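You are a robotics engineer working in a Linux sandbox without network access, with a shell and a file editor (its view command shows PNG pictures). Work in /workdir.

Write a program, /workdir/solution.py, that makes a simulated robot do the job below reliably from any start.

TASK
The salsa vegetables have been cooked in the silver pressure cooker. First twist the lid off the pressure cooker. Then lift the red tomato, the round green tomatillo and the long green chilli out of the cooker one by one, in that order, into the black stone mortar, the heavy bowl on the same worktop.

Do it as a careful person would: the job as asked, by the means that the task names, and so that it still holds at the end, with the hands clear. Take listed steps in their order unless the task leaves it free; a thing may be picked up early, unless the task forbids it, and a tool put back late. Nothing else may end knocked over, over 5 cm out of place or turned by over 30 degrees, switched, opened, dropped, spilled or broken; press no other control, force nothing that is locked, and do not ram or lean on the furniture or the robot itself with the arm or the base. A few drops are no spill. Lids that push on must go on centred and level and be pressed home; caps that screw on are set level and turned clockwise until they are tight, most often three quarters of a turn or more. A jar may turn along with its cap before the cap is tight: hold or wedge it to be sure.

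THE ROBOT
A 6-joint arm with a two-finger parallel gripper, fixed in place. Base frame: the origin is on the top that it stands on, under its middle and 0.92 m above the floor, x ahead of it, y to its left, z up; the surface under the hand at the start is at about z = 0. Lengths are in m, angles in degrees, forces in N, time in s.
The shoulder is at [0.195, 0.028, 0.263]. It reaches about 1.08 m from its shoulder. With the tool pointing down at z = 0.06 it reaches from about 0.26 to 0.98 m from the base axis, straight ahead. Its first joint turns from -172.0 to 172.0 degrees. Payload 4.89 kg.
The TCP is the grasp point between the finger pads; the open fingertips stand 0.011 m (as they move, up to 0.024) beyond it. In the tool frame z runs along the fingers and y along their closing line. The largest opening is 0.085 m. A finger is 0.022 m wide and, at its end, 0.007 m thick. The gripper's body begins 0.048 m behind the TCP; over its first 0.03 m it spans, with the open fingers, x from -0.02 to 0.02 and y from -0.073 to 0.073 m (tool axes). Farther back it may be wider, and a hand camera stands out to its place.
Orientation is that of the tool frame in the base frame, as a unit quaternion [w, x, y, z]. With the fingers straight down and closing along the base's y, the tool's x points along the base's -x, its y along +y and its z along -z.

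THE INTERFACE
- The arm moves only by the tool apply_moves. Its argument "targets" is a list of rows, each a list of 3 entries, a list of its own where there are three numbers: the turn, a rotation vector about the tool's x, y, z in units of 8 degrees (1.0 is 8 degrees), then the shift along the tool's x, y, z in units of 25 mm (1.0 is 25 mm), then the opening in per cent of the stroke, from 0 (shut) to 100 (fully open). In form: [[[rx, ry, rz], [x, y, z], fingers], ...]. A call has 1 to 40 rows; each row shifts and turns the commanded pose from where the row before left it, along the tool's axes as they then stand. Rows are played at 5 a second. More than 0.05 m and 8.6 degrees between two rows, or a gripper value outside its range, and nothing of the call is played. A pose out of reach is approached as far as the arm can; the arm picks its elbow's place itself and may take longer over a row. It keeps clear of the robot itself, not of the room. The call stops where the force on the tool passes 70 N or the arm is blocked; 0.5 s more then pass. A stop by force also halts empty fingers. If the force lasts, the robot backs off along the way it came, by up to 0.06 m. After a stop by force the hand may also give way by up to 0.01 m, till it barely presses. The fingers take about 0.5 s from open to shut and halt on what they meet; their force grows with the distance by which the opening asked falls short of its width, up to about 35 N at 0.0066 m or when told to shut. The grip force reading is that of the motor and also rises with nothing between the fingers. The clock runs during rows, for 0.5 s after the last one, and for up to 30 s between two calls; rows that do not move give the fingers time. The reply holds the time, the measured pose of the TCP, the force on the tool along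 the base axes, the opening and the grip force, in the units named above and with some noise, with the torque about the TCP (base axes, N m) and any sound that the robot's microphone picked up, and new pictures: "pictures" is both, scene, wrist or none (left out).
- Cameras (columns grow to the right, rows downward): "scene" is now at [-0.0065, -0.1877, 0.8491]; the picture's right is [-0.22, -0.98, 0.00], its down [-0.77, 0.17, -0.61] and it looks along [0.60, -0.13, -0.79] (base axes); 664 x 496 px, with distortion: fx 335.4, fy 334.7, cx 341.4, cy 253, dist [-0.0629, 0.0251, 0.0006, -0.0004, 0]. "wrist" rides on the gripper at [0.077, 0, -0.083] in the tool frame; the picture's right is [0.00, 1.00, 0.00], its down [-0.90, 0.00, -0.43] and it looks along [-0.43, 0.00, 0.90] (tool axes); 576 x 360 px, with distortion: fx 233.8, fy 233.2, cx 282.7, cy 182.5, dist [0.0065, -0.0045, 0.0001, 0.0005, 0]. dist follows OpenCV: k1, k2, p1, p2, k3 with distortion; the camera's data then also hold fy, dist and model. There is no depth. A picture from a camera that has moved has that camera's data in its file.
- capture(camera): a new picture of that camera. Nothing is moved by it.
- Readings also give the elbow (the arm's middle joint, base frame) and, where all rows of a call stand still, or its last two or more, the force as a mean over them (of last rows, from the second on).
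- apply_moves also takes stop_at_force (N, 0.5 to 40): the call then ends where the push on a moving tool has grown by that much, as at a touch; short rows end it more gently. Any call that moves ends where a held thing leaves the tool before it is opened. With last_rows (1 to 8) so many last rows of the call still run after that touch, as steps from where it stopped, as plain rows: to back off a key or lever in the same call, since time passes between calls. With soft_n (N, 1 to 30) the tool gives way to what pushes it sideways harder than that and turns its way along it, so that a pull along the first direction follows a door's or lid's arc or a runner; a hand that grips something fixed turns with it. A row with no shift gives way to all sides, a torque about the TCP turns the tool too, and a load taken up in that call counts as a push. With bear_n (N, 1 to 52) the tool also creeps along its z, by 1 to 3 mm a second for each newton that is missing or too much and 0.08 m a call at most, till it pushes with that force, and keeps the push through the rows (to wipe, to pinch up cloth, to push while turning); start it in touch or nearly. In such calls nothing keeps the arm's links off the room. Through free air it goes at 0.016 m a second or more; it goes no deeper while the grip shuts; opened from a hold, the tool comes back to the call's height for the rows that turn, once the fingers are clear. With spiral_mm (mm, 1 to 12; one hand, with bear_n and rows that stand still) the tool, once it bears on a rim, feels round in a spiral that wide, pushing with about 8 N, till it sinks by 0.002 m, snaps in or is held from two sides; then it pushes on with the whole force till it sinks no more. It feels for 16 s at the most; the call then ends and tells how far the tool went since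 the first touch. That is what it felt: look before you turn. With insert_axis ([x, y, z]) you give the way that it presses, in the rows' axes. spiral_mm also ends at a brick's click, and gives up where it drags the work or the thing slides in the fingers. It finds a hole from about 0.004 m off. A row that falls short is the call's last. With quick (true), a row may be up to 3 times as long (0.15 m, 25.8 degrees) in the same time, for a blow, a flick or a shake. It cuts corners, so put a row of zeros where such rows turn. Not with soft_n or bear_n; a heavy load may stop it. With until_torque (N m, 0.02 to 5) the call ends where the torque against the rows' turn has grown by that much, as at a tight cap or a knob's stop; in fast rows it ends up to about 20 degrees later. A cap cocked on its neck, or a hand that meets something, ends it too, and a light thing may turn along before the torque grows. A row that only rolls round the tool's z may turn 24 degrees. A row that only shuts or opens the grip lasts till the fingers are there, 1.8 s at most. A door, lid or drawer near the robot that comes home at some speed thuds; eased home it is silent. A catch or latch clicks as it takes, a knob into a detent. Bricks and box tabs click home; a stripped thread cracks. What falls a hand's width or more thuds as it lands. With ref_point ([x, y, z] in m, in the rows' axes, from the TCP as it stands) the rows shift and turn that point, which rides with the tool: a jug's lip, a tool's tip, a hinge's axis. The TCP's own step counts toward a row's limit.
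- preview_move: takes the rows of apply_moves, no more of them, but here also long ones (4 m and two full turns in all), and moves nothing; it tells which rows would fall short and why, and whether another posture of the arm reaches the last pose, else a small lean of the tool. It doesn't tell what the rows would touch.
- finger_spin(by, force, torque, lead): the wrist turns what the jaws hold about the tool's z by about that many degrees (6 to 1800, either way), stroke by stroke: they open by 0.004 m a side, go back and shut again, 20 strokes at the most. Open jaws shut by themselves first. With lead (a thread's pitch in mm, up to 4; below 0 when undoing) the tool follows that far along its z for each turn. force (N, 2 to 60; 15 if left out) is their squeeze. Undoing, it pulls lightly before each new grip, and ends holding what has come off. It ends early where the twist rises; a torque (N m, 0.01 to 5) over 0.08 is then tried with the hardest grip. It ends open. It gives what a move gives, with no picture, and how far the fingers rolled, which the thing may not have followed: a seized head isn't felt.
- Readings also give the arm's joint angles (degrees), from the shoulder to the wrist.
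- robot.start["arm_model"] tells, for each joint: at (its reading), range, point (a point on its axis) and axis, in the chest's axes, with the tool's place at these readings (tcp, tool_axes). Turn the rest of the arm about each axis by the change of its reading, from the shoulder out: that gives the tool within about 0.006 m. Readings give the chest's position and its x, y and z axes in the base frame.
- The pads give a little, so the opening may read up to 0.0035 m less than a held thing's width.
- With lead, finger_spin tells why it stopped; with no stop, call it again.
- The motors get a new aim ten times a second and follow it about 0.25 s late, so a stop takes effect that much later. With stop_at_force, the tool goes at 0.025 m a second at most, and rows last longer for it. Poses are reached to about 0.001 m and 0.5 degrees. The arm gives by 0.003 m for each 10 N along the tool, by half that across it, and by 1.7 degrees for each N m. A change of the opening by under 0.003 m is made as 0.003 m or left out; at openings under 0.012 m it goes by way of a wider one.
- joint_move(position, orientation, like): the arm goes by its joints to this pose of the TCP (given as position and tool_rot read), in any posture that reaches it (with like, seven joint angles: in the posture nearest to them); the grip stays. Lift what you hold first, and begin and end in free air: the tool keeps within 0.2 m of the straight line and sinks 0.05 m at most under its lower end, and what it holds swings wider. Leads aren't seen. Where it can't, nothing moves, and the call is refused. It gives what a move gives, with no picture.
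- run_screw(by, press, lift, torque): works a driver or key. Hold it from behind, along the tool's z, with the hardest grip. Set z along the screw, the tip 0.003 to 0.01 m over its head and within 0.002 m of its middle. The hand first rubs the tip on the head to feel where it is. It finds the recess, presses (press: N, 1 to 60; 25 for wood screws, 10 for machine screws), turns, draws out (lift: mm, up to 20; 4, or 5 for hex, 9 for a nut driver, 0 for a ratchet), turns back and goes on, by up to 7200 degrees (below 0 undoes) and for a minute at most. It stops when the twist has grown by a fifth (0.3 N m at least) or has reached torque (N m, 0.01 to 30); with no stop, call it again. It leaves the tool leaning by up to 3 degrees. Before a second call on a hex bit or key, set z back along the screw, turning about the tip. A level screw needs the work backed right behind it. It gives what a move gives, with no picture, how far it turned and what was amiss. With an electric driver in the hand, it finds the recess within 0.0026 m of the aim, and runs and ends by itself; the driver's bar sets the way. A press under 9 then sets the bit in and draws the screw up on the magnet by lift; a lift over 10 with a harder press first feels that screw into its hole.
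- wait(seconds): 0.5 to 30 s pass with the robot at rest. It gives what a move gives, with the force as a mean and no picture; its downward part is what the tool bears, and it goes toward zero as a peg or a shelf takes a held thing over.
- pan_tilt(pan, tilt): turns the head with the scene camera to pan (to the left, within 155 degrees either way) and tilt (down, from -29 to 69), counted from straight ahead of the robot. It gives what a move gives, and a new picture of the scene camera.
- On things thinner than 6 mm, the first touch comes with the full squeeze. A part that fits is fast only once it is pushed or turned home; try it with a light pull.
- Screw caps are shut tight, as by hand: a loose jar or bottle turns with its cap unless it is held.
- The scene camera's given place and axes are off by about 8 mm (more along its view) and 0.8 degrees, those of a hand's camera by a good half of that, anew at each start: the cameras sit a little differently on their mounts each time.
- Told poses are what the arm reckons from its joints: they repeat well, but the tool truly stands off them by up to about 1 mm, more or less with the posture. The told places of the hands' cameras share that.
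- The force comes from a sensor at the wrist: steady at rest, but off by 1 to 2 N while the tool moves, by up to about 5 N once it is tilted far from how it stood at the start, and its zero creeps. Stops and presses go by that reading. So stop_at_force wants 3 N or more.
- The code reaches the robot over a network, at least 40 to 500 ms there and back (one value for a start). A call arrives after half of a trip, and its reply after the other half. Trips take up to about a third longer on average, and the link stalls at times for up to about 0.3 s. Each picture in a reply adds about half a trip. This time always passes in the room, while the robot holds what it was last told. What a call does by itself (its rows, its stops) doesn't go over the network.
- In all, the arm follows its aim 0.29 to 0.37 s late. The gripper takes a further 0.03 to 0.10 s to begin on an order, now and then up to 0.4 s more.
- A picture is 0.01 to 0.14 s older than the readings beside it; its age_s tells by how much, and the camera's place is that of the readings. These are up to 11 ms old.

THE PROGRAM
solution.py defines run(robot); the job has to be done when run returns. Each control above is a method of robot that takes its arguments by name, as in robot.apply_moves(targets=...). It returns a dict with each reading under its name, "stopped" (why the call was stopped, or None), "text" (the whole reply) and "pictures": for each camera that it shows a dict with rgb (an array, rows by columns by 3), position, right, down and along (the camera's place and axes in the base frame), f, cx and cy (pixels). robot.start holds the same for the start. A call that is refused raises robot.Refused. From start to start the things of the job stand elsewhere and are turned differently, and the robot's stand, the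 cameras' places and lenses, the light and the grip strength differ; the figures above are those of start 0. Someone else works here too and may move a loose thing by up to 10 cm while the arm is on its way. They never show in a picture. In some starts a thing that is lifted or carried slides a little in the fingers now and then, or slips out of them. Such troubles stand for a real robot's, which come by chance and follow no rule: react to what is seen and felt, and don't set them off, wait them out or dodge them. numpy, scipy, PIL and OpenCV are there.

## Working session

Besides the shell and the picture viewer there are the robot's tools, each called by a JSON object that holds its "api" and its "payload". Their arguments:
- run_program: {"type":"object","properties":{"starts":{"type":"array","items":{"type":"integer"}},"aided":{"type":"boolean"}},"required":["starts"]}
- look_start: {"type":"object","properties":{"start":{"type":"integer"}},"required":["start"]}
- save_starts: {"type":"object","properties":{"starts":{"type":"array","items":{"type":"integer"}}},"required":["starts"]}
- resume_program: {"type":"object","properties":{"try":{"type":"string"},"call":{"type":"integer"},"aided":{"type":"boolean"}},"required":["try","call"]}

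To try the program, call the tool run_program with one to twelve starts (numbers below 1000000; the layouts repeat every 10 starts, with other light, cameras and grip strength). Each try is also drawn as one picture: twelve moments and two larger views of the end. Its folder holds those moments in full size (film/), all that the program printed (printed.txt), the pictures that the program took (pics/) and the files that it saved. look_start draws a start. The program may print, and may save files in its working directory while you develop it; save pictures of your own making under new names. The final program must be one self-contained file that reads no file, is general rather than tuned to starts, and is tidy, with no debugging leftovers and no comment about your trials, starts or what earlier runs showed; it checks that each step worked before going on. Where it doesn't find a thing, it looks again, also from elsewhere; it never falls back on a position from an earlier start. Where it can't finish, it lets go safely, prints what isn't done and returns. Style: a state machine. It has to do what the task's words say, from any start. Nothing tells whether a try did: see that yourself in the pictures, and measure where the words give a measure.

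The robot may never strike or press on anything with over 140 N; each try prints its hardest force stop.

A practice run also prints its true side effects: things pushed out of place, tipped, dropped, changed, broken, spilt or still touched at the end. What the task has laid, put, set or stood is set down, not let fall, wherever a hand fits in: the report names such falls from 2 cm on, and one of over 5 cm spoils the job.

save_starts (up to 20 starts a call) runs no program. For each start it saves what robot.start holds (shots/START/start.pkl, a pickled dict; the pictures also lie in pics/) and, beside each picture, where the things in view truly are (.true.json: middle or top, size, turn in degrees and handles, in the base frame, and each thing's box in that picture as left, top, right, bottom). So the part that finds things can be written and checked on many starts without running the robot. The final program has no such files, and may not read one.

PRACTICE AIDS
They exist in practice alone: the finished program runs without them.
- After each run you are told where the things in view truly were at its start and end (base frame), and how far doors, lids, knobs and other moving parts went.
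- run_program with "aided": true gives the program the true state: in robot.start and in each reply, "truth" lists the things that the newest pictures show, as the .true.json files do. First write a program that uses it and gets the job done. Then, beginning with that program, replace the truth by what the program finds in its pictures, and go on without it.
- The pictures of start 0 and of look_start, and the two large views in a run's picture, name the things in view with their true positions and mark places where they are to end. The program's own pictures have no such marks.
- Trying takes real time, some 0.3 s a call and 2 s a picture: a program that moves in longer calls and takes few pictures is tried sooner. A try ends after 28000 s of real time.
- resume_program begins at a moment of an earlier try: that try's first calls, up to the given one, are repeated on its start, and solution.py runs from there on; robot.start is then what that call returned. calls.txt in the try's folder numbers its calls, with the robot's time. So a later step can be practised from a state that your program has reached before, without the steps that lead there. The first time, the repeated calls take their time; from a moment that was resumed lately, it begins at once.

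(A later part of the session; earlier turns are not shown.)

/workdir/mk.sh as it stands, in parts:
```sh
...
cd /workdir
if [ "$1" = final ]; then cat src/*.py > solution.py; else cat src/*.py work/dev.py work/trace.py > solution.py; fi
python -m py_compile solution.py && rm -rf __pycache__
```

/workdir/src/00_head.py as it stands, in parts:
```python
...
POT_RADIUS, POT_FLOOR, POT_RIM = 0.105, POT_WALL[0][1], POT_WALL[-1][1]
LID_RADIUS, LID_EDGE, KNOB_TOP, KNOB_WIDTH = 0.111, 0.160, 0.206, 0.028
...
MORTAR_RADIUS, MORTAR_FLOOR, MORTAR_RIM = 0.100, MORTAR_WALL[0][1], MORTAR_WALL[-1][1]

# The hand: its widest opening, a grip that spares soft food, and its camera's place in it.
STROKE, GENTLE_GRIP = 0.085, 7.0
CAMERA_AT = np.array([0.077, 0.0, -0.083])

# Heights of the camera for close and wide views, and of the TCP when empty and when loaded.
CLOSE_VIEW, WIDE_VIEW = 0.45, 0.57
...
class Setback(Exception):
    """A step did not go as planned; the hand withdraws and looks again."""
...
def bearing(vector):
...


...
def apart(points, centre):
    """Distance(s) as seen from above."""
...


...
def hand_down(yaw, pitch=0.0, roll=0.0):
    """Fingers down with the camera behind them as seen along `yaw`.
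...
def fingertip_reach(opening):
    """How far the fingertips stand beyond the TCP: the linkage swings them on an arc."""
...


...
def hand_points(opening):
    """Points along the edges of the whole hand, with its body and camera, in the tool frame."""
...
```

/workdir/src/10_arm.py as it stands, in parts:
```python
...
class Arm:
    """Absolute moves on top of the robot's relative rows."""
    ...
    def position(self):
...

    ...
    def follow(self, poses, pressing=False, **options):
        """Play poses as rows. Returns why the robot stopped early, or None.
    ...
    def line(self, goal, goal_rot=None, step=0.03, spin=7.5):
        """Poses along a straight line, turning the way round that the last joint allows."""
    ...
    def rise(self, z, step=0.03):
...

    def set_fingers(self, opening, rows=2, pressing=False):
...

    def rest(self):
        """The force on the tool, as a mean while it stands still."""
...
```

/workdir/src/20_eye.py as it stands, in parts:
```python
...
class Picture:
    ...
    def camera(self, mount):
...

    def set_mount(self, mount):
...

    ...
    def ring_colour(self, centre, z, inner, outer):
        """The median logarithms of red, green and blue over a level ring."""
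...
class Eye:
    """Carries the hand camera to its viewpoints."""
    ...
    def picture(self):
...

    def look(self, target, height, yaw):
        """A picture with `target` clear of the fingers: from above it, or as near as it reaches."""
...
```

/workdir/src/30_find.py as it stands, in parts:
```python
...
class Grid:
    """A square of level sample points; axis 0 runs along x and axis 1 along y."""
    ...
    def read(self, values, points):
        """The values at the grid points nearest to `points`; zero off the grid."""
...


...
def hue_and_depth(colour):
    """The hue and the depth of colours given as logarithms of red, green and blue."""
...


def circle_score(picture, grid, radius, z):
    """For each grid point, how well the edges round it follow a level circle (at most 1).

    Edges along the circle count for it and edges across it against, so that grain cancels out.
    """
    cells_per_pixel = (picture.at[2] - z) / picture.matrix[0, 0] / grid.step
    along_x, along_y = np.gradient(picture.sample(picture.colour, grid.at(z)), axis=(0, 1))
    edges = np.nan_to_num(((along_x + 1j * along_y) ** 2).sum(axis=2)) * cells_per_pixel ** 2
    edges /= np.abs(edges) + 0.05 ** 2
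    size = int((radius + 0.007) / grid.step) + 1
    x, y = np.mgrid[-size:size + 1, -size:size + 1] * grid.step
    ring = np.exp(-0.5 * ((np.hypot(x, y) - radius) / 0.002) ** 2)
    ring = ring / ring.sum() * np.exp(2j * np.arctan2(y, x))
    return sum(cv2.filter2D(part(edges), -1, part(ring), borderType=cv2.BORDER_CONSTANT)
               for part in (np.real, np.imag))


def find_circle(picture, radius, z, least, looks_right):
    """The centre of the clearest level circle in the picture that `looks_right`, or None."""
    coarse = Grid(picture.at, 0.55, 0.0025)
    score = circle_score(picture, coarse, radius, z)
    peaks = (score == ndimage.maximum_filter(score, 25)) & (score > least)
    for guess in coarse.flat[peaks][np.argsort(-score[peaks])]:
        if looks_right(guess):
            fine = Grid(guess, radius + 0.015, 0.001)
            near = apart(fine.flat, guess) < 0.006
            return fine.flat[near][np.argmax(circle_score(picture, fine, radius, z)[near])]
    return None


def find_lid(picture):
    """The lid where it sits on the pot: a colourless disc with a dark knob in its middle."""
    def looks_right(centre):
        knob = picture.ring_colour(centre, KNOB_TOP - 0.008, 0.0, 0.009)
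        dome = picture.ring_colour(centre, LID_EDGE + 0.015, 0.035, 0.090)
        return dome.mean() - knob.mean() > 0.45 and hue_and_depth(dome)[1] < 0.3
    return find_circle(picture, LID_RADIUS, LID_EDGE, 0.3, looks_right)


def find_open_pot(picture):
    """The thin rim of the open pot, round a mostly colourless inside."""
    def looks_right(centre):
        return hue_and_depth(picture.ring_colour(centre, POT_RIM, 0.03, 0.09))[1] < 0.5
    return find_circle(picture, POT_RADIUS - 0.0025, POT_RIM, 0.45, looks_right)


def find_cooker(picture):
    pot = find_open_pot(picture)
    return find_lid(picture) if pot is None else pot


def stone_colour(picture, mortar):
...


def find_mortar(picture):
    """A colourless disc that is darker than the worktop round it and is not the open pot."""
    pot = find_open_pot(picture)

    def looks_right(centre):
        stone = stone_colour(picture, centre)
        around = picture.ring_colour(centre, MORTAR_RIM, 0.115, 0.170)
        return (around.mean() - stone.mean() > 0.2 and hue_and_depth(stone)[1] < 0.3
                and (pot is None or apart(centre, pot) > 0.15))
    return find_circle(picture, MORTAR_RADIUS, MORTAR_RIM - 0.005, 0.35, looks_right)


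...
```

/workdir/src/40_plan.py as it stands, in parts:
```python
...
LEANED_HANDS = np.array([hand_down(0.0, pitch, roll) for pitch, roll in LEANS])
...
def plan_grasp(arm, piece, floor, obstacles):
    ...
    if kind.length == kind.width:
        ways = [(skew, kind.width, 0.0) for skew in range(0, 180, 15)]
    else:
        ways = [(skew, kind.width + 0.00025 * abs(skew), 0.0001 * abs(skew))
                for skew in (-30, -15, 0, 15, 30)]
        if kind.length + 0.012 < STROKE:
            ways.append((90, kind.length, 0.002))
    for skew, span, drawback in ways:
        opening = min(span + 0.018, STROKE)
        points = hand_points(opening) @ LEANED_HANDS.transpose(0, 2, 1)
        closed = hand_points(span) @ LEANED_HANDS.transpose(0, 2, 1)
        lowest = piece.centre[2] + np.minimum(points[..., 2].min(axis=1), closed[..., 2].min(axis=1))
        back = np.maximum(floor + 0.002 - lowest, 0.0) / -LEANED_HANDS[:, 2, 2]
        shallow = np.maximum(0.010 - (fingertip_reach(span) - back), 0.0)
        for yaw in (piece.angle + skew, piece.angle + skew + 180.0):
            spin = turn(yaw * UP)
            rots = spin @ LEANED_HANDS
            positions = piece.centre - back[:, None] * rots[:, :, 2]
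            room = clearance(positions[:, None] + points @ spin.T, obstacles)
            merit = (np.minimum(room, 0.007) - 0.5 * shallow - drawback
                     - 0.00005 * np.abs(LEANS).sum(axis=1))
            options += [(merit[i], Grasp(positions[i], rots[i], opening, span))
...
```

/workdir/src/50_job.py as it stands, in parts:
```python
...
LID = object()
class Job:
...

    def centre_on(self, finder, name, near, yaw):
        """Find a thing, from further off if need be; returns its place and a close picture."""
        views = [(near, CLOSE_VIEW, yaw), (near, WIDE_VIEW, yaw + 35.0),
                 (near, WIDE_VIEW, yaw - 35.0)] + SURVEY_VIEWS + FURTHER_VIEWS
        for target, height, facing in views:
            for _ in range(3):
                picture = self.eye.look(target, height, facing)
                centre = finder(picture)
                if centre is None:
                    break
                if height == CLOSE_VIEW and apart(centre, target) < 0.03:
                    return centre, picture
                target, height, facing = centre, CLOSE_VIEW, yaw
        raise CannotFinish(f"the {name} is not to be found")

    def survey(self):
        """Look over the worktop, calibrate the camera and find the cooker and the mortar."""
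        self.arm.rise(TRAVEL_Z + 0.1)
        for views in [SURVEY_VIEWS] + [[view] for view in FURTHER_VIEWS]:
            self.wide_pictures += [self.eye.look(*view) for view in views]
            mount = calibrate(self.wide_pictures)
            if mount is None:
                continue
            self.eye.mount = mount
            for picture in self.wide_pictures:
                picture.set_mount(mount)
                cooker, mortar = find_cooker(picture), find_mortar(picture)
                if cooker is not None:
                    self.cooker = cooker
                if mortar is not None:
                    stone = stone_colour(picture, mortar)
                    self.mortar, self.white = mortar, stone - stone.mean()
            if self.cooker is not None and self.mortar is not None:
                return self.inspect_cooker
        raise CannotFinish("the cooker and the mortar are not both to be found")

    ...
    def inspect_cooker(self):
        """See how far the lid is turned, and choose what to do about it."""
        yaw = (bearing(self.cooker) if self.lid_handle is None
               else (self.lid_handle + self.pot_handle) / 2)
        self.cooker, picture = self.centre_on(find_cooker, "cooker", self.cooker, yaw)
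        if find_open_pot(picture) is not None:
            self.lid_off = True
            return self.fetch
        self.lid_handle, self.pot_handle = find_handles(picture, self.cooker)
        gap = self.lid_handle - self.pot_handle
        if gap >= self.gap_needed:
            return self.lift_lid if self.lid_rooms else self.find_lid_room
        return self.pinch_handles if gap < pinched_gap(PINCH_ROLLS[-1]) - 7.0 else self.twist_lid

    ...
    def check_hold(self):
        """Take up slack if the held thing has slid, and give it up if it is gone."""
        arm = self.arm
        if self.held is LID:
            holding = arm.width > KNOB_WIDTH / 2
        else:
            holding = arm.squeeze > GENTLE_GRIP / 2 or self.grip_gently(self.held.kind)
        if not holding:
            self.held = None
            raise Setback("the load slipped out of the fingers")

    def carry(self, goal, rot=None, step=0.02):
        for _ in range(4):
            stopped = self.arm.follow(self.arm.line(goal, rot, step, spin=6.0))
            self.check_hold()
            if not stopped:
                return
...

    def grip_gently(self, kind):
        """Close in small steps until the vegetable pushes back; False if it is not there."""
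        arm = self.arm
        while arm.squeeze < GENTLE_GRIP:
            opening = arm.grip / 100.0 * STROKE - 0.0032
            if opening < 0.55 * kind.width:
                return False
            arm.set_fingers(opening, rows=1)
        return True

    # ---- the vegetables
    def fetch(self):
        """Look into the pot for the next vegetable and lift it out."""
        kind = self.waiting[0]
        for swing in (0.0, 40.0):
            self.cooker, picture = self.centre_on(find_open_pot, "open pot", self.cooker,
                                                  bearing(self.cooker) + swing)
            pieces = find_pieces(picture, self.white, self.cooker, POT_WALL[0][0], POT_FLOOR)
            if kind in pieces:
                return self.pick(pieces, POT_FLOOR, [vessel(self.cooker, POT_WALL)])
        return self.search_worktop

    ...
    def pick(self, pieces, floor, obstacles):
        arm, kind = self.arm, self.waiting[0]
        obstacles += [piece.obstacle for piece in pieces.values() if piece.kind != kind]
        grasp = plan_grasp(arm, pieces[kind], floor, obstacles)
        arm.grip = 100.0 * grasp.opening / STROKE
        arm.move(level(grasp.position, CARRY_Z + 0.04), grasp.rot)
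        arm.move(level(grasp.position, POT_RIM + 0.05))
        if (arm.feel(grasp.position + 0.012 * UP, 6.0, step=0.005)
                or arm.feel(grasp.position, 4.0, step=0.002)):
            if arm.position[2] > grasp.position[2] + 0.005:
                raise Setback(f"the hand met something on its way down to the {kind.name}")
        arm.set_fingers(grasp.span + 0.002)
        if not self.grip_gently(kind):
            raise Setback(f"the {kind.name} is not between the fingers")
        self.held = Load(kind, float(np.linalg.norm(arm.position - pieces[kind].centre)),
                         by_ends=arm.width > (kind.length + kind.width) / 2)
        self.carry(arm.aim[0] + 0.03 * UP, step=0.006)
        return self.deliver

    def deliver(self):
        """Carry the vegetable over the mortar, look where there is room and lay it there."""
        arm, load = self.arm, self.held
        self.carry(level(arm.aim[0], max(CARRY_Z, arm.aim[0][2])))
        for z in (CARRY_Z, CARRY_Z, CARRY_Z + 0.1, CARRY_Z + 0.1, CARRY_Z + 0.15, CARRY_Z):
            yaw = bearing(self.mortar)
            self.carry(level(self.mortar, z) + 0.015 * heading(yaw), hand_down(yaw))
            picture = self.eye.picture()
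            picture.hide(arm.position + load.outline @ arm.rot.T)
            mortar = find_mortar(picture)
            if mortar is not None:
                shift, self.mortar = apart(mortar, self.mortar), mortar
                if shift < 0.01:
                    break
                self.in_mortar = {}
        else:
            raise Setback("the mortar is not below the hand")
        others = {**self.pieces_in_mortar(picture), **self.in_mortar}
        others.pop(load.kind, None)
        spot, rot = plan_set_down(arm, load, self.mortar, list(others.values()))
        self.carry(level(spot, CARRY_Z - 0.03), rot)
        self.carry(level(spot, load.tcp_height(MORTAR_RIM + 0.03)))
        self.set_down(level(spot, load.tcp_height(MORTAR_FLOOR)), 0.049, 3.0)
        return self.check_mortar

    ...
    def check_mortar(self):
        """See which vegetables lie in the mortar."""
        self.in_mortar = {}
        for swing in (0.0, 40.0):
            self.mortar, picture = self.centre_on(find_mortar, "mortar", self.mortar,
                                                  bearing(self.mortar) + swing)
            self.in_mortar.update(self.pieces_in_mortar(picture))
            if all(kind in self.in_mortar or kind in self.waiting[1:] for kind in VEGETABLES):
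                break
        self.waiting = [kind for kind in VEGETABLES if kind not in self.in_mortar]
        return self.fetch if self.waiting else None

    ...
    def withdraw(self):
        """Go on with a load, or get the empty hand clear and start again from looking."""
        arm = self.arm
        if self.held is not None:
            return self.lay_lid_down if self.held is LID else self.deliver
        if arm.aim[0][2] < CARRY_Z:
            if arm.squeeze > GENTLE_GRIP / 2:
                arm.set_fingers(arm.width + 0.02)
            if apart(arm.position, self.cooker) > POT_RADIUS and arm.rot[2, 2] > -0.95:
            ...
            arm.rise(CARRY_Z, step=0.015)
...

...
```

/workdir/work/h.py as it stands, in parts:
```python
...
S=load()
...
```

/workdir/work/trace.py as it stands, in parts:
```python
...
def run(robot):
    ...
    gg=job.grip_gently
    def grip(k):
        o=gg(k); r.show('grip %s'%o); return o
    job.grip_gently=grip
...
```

```bash
cd /workdir && cp -r src work/src_025 && python - <<'EOF'
import re
def sub(path,a,b):
    s=open(path).read(); assert s.count(a)==1,(path,a,s.count(a)); open(path,'w').write(s.replace(a,b))
H,F,P,J='src/00_head.py','src/30_find.py','src/40_plan.py','src/50_job.py'
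sub(H,'''# The hand: its widest opening, a grip that spares soft food, and its camera's place in it.
STROKE, GENTLE_GRIP = 0.085, 7.0
CAMERA_AT = np.array([0.077, 0.0, -0.083])
''','''# The hand: its widest opening, its camera's place in it and how far from the base it gets.
STROKE, CAMERA_AT, REACH = 0.085, np.array([0.077, 0.0, -0.083]), 1.0

# A grip that spares cooked food: how far under its width the jaws are sent, the squeeze that
# is enough to lift it, and the squeeze below which it is getting away.
BITE, FIRM_GRIP, SLACK_GRIP = 0.0042, 2.5, 1.3
''')
sub(F,'''def find_circle(picture, radius, z, least, looks_right):
    """The centre of the clearest level circle in the picture that `looks_right`, or None."""
    coarse = Grid(picture.at, 0.55, 0.0025)
    score = circle_score(picture, coarse, radius, z)
    peaks = (score == ndimage.maximum_filter(score, 25)) & (score > least)
''','''def find_circle(picture, radius, z, least, looks_right, others):
    """The centre of the clearest level circle that `looks_right` and is none of the `others`."""
    coarse = Grid(picture.at, 0.55, 0.0025)
    score = circle_score(picture, coarse, radius, z)
    peaks = ((score == ndimage.maximum_filter(score, 25)) & (score > least)
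             & (apart(coarse.flat, np.zeros(2)) < REACH))
    for other in others:
        if other is not None:
            peaks &= apart(coarse.flat, other) > 0.16
''')
sub(F,'''def find_lid(picture):''','''def find_lid(picture, mortar):''')
sub(F,'''hue_and_depth(dome)[1] < 0.3
    return find_circle(picture, LID_RADIUS, LID_EDGE, 0.3, looks_right)''','''colourless(dome)
    return find_circle(picture, LID_RADIUS, LID_EDGE, 0.3, looks_right, [mortar])''')
sub(F,'''def find_open_pot(picture):''','''def find_open_pot(picture, mortar):''')
sub(F,'''        return hue_and_depth(picture.ring_colour(centre, POT_RIM, 0.03, 0.09))[1] < 0.5
    return find_circle(picture, POT_RADIUS - 0.0025, POT_RIM, 0.45, looks_right)''','''        return colourless(picture.ring_colour(centre, POT_RIM, 0.03, 0.09))
    return find_circle(picture, POT_RADIUS - 0.0025, POT_RIM, 0.5, looks_right, [mortar])''')
sub(F,'''def find_cooker(picture):
    pot = find_open_pot(picture)
    return find_lid(picture) if pot is None else pot''','''def find_cooker(picture, mortar):
    pot = find_open_pot(picture, mortar)
    return find_lid(picture, mortar) if pot is None else pot''')
sub(F,'''def find_mortar(picture):
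    """A colourless disc that is darker than the worktop round it and is not the open pot."""
    pot = find_open_pot(picture)

    def looks_right(centre):
        stone = stone_colour(picture, centre)
        around = picture.ring_colour(centre, MORTAR_RIM, 0.115, 0.170)
        return (around.mean() - stone.mean() > 0.2 and hue_and_depth(stone)[1] < 0.3
                and (pot is None or apart(centre, pot) > 0.15))
    return find_circle(picture, MORTAR_RADIUS, MORTAR_RIM - 0.005, 0.35, looks_right)''','''def find_mortar(picture, cooker, least=0.45):
    """A colourless disc that is darker than the worktop round it and is not the cooker."""
    def looks_right(centre):
        stone = stone_colour(picture, centre)
        around = picture.ring_colour(centre, MORTAR_RIM, 0.115, 0.170)
        return around.mean() - stone.mean() > 0.1 and colourless(stone)
    return find_circle(picture, MORTAR_RADIUS, MORTAR_RIM - 0.005, least, looks_right,
                       [cooker, find_open_pot(picture, None)])''')
sub(F,'''def circle_score(''','''def colourless(colour):
    """Whether a colour could be a grey, whatever the cast of the light and the camera."""
    return hue_and_depth(colour)[1] < 0.65


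def circle_score(''')

sub(P,'''        opening = min(span + 0.018, STROKE)
        points = hand_points(opening) @ LEANED_HANDS.transpose(0, 2, 1)
        closed = hand_points(span) @ LEANED_HANDS.transpose(0, 2, 1)
        lowest = piece.centre[2] + np.minimum(points[..., 2].min(axis=1), closed[..., 2].min(axis=1))
        back = np.maximum(floor + 0.002 - lowest, 0.0) / -LEANED_HANDS[:, 2, 2]
''','''        opening = min(1.15 * span + 0.010, STROKE)
        points, closed = (hand_points(width) @ LEANED_HANDS.transpose(0, 2, 1)
                          for width in (opening, span - BITE))
        lowest = piece.centre[2] + np.minimum(points, closed)[..., 2].min(axis=1)
        back = np.maximum((floor + 0.0005 - lowest) / -LEANED_HANDS[:, 2, 2],
                          fingertip_reach(span) - 0.014)
''')
EOF
cd work && python -c "
from h import *
print([len(S.hand_points(w)) for w in (0.02,0.0376,0.042,0.063,0.068,0.085)])"
```

```text
[440, 440, 440, 440, 440, 440]
```

```bash
cd /workdir && python - <<'EOF'
def sub(path,a,b):
    s=open(path).read(); assert s.count(a)==1,(path,a,s.count(a)); open(path,'w').write(s.replace(a,b))
H,F,P,J='src/00_head.py','src/30_find.py','src/40_plan.py','src/50_job.py'
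sub(P,'''        lowest = piece.centre[2] + np.minimum(points, closed)[..., 2].min(axis=1)
''','''        lowest = piece.centre[2] + np.hstack([points, closed])[..., 2].min(axis=1)
''')
sub(F,'''return around.mean() - stone.mean() > 0.1 and colourless(stone)''','''return 0.1 < around.mean() - stone.mean() < 0.9 and colourless(stone)''')
sub(J,'''    def centre_on(self, finder, name, near, yaw):
        """Find a thing, from further off if need be; returns its place and a close picture."""''','''    def centre_on(self, finder, name, near, other, yaw):
        """Find a vessel, from further off if need be; returns its place and a close picture."""''')
sub(J,'centre = finder(picture)','centre = finder(picture, other)')
sub(J,'''                picture.set_mount(mount)
                cooker, mortar = find_cooker(picture), find_mortar(picture)
                if cooker is not None:
                    self.cooker = cooker
                if mortar is not None:
                    stone = stone_colour(picture, mortar)
                    self.mortar, self.white = mortar, stone - stone.mean()
            if self.cooker is not None and self.mortar is not None:
                return self.inspect_cooker
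''','''                picture.set_mount(mount)
                mortar = find_mortar(picture, None)
                if mortar is not None:
                    stone = stone_colour(picture, mortar)
                    self.mortar, self.white = mortar, stone - stone.mean()
            for picture in self.wide_pictures if self.mortar is not None else []:
                self.cooker = find_cooker(picture, self.mortar)
                if self.cooker is not None:
                    return self.inspect_cooker
''')
sub(J,'''        self.cooker, picture = self.centre_on(find_cooker, "cooker", self.cooker, yaw)
        if find_open_pot(picture) is not None:''','''        self.cooker, picture = self.centre_on(find_cooker, "cooker", self.cooker, self.mortar, yaw)
        if find_open_pot(picture, self.mortar) is not None:''')
sub(J,'''self.centre_on(find_open_pot, "open pot", self.cooker,
                                                  bearing(self.cooker) + swing)''','''self.centre_on(find_open_pot, "open pot", self.cooker,
                                                  self.mortar, bearing(self.cooker) + swing)''')
sub(J,'''self.centre_on(find_mortar, "mortar", self.mortar,
''','''self.centre_on(find_mortar, "mortar", self.mortar, self.cooker,
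''')
sub(J,'mortar = find_mortar(picture)\n','mortar = find_mortar(picture, self.cooker, least=0.3)\n')
sub(J,'''        if self.held is LID:
            holding = arm.width > KNOB_WIDTH / 2
        else:
            holding = arm.squeeze > GENTLE_GRIP / 2 or self.grip_gently(self.held.kind)
        if not holding:
            self.held = None
            raise Setback("the load slipped out of the fingers")
''','''        if self.held is LID:
            holding = arm.width > KNOB_WIDTH / 2
        else:
            if arm.squeeze < SLACK_GRIP:
                arm.rest()
            for _ in range(2):
                if arm.squeeze < SLACK_GRIP:
                    arm.set_fingers(arm.grip / 100.0 * STROKE - 0.0032)
            holding = arm.squeeze >= SLACK_GRIP
        if not holding:
            self.held = None
            raise Setback("the load slipped out of the fingers")
''')
sub(J,'''    def grip_gently(self, kind):
        """Close in small steps until the vegetable pushes back; False if it is not there."""
        arm = self.arm
        while arm.squeeze < GENTLE_GRIP:
            opening = arm.grip / 100.0 * STROKE - 0.0032
            if opening < 0.55 * kind.width:
                return False
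            arm.set_fingers(opening, rows=1)
        return True
''','''    def grip_gently(self, kind, span):
        """Close just so far that the vegetable pushes back.

        The jaws make no small steps, so each tighter try begins from a wider opening.
        """
        arm, opening = self.arm, span - BITE
        while opening > 0.55 * kind.width:
            arm.set_fingers(opening)
            if arm.squeeze >= FIRM_GRIP:
                return
            opening = min(arm.width - 0.0024, opening - 0.0008)
            arm.set_fingers(opening + 0.008)
        raise Setback(f"the {kind.name} is not between the fingers")
''')
sub(J,'''        arm.set_fingers(grasp.span + 0.002)
        if not self.grip_gently(kind):
            raise Setback(f"the {kind.name} is not between the fingers")
''','''            arm.rise(arm.position[2] + 0.0025)
        self.grip_gently(kind, grasp.span)
''')
sub(J,'if arm.squeeze > GENTLE_GRIP / 2:','if arm.squeeze > SLACK_GRIP:')
sub('work/trace.py','''    def grip(k):
        o=gg(k)''','''    def grip(*k):
        o=gg(*k)''')
EOF
cat > work/exp_lid.py <<'EOF'


def run(robot):
    import os
    arm=Arm(robot); arm.grip=0.
    frac=FRAC
    l=arm.line([0.481,-0.162,KNOB_TOP+0.045],hand_down(-35.),step=0.02,spin=6)
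    arm.follow(l[:frac])
    arm.set_fingers(0.05); arm.rest(); arm.rest()
    print(arm.position)
    eye=Eye(robot,arm)
    eye.look(np.array([0.484,-0.40,0]),WIDE_VIEW,-20.)
    for t in robot.capture(camera='wrist')['truth']:
        if 'cooker' in t['name']: print(t)
EOF
(cat src/00_head.py src/10_arm.py src/20_eye.py; sed 's/FRAC/3/' work/exp_lid.py) > solution.py
```

```text
(no output)
```

{"api": "resume_program", "payload": {"try": "025_start9", "call": 53, "aided": true}}

```text
start 9: the program ran to its end; ended at 116 s after 8 calls; force stops 0; side effects: none; picture: runs/044_start9/film.png
truly, at the start (base frame, m): pressure cooker middle [0.534, -0.491, 0.075], turned 45.0 degrees; lava stone mortar middle [0.796, 0.107, 0.05], turned -42.0 degrees; pressure cooker lid middle [0.53, -0.488, 0.178], turned 45.0 degrees
truly, at the end (base frame, m): pressure cooker middle [0.533, -0.49, 0.075], turned 42.0 degrees; lava stone mortar middle [0.796, 0.107, 0.05], turned -42.0 degrees; pressure cooker lid middle [0.547, -0.389, 0.178], turned 79.0 degrees
[ 0.4827 -0.3759  0.2507]
{'name': 'pressure cooker', 'centre': [0.533, -0.49, 0.075], 'size': [0.21, 0.35, 0.15], 'yaw': 42.0, 'tilt': 0, 'foot_top_z': [0.0, 0.15]}
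{'name': 'pressure cooker lid', 'centre': [0.547, -0.389, 0.178], 'size': [0.222, 0.361, 0.055], 'yaw': 79.0, 'tilt': 0, 'foot_top_z': [0.15, 0.205]}
```

```bash
cd /workdir && (cat src/00_head.py src/10_arm.py src/20_eye.py; sed 's/FRAC/5/' work/exp_lid.py) > solution.py
```

```text
(no output)
```

{"api": "resume_program", "payload": {"try": "025_start9", "call": 53, "aided": true}}

```text
start 9: the program ran to its end; ended at 117 s after 8 calls; force stops 0; side effects: none; picture: runs/045_start9/film.png
truly, at the start (base frame, m): pressure cooker middle [0.534, -0.491, 0.075], turned 45.0 degrees; lava stone mortar middle [0.796, 0.107, 0.05], turned -42.0 degrees; pressure cooker lid middle [0.53, -0.488, 0.178], turned 45.0 degrees
truly, at the end (base frame, m): pressure cooker middle [0.533, -0.491, 0.075], turned 42.0 degrees; plum tomato middle [0.453, -0.401, 0.029], turned 42.0 degrees; lava stone mortar middle [0.796, 0.107, 0.05], turned -42.0 degrees; tomatillo middle [0.486, -0.439, 0.026], turned 42.0 degrees; jalapeno chilli middle [0.514, -0.47, 0.019], turned 42.0 degrees; pressure cooker lid middle [0.628, -0.34, 0.087], turned 108.0 degrees
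[ 0.4824 -0.3377  0.2509]
{'name': 'pressure cooker', 'centre': [0.533, -0.491, 0.075], 'size': [0.21, 0.35, 0.15], 'yaw': 42.0, 'tilt': 0, 'foot_top_z': [0.0, 0.15]}
{'name': 'pressure cooker lid', 'centre': [0.628, -0.34, 0.087], 'size': [0.222, 0.361, 0.055], 'yaw': 108.0, 'tilt': 67, 'foot_top_z': [-0.084, 0.258]}
```

```bash
cd /workdir && (cat src/00_head.py src/10_arm.py src/20_eye.py; sed 's/FRAC/7/' work/exp_lid.py) > solution.py
```

```text
(no output)
```

{"api": "resume_program", "payload": {"try": "025_start9", "call": 53, "aided": true}}

```text
start 9: the program ran to its end; ended at 117 s after 8 calls; force stops 0; side effects: none; picture: runs/046_start9/film.png
truly, at the start (base frame, m): pressure cooker middle [0.534, -0.491, 0.075], turned 45.0 degrees; lava stone mortar middle [0.796, 0.107, 0.05], turned -42.0 degrees; pressure cooker lid middle [0.53, -0.488, 0.178], turned 45.0 degrees
truly, at the end (base frame, m): pressure cooker middle [0.532, -0.491, 0.075], turned 42.0 degrees; plum tomato middle [0.453, -0.401, 0.029], turned 42.0 degrees; lava stone mortar middle [0.796, 0.107, 0.05], turned -42.0 degrees; tomatillo middle [0.486, -0.439, 0.026], turned 42.0 degrees; jalapeno chilli middle [0.514, -0.469, 0.019], turned 42.0 degrees; pressure cooker lid middle [0.64, -0.341, 0.086], turned 100.0 degrees
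[ 0.4822 -0.2987  0.2506]
{'name': 'pressure cooker', 'centre': [0.532, -0.491, 0.075], 'size': [0.21, 0.35, 0.15], 'yaw': 42.0, 'tilt': 0, 'foot_top_z': [0.0, 0.15]}
{'name': 'pressure cooker lid', 'centre': [0.64, -0.341, 0.086], 'size': [0.222, 0.361, 0.055], 'yaw': 100.0, 'tilt': 63, 'foot_top_z': [-0.082, 0.253]}
```

```bash
cd /workdir && (cat src/00_head.py src/10_arm.py src/20_eye.py; sed 's/FRAC/9/' work/exp_lid.py) > solution.py
```

```text
(no output)
```

{"api": "resume_program", "payload": {"try": "025_start9", "call": 53, "aided": true}}

```text
start 9: the program ran to its end; ended at 118 s after 8 calls; force stops 0; side effects: none; picture: runs/047_start9/film.png
truly, at the start (base frame, m): pressure cooker middle [0.534, -0.491, 0.075], turned 45.0 degrees; lava stone mortar middle [0.796, 0.107, 0.05], turned -42.0 degrees; pressure cooker lid middle [0.53, -0.488, 0.178], turned 45.0 degrees
truly, at the end (base frame, m): pressure cooker middle [0.533, -0.494, 0.075], turned 41.0 degrees; plum tomato middle [0.454, -0.404, 0.029], turned 41.0 degrees; lava stone mortar middle [0.796, 0.107, 0.05], turned -42.0 degrees; tomatillo middle [0.487, -0.441, 0.026], turned 42.0 degrees; jalapeno chilli middle [0.514, -0.472, 0.019], turned 42.0 degrees; pressure cooker lid middle [0.55, -0.277, 0.111], turned 62.0 degrees
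[ 0.4815 -0.2602  0.2506]
{'name': 'pressure cooker', 'centre': [0.533, -0.494, 0.075], 'size': [0.21, 0.35, 0.15], 'yaw': 41.0, 'tilt': 0, 'foot_top_z': [0.0, 0.15]}
{'name': 'pressure cooker lid', 'centre': [0.55, -0.277, 0.111], 'size': [0.222, 0.361, 0.055], 'yaw': 62.0, 'tilt': 51, 'foot_top_z': [-0.013, 0.235]}
```

```bash
cd /workdir && python -c "
import cv2,glob,numpy as np
ims=[cv2.imread(sorted(glob.glob('runs/%s_start9/pics/*wrist.png'%r))[-1]) for r in ('044','045','046','047')]
cv2.imwrite('work/g4.png',cv2.resize(np.vstack([np.hstack(ims[:2]),np.hstack(ims[2:])]),None,fx=1.3,fy=1.3))"
```

```text
(no output)
```

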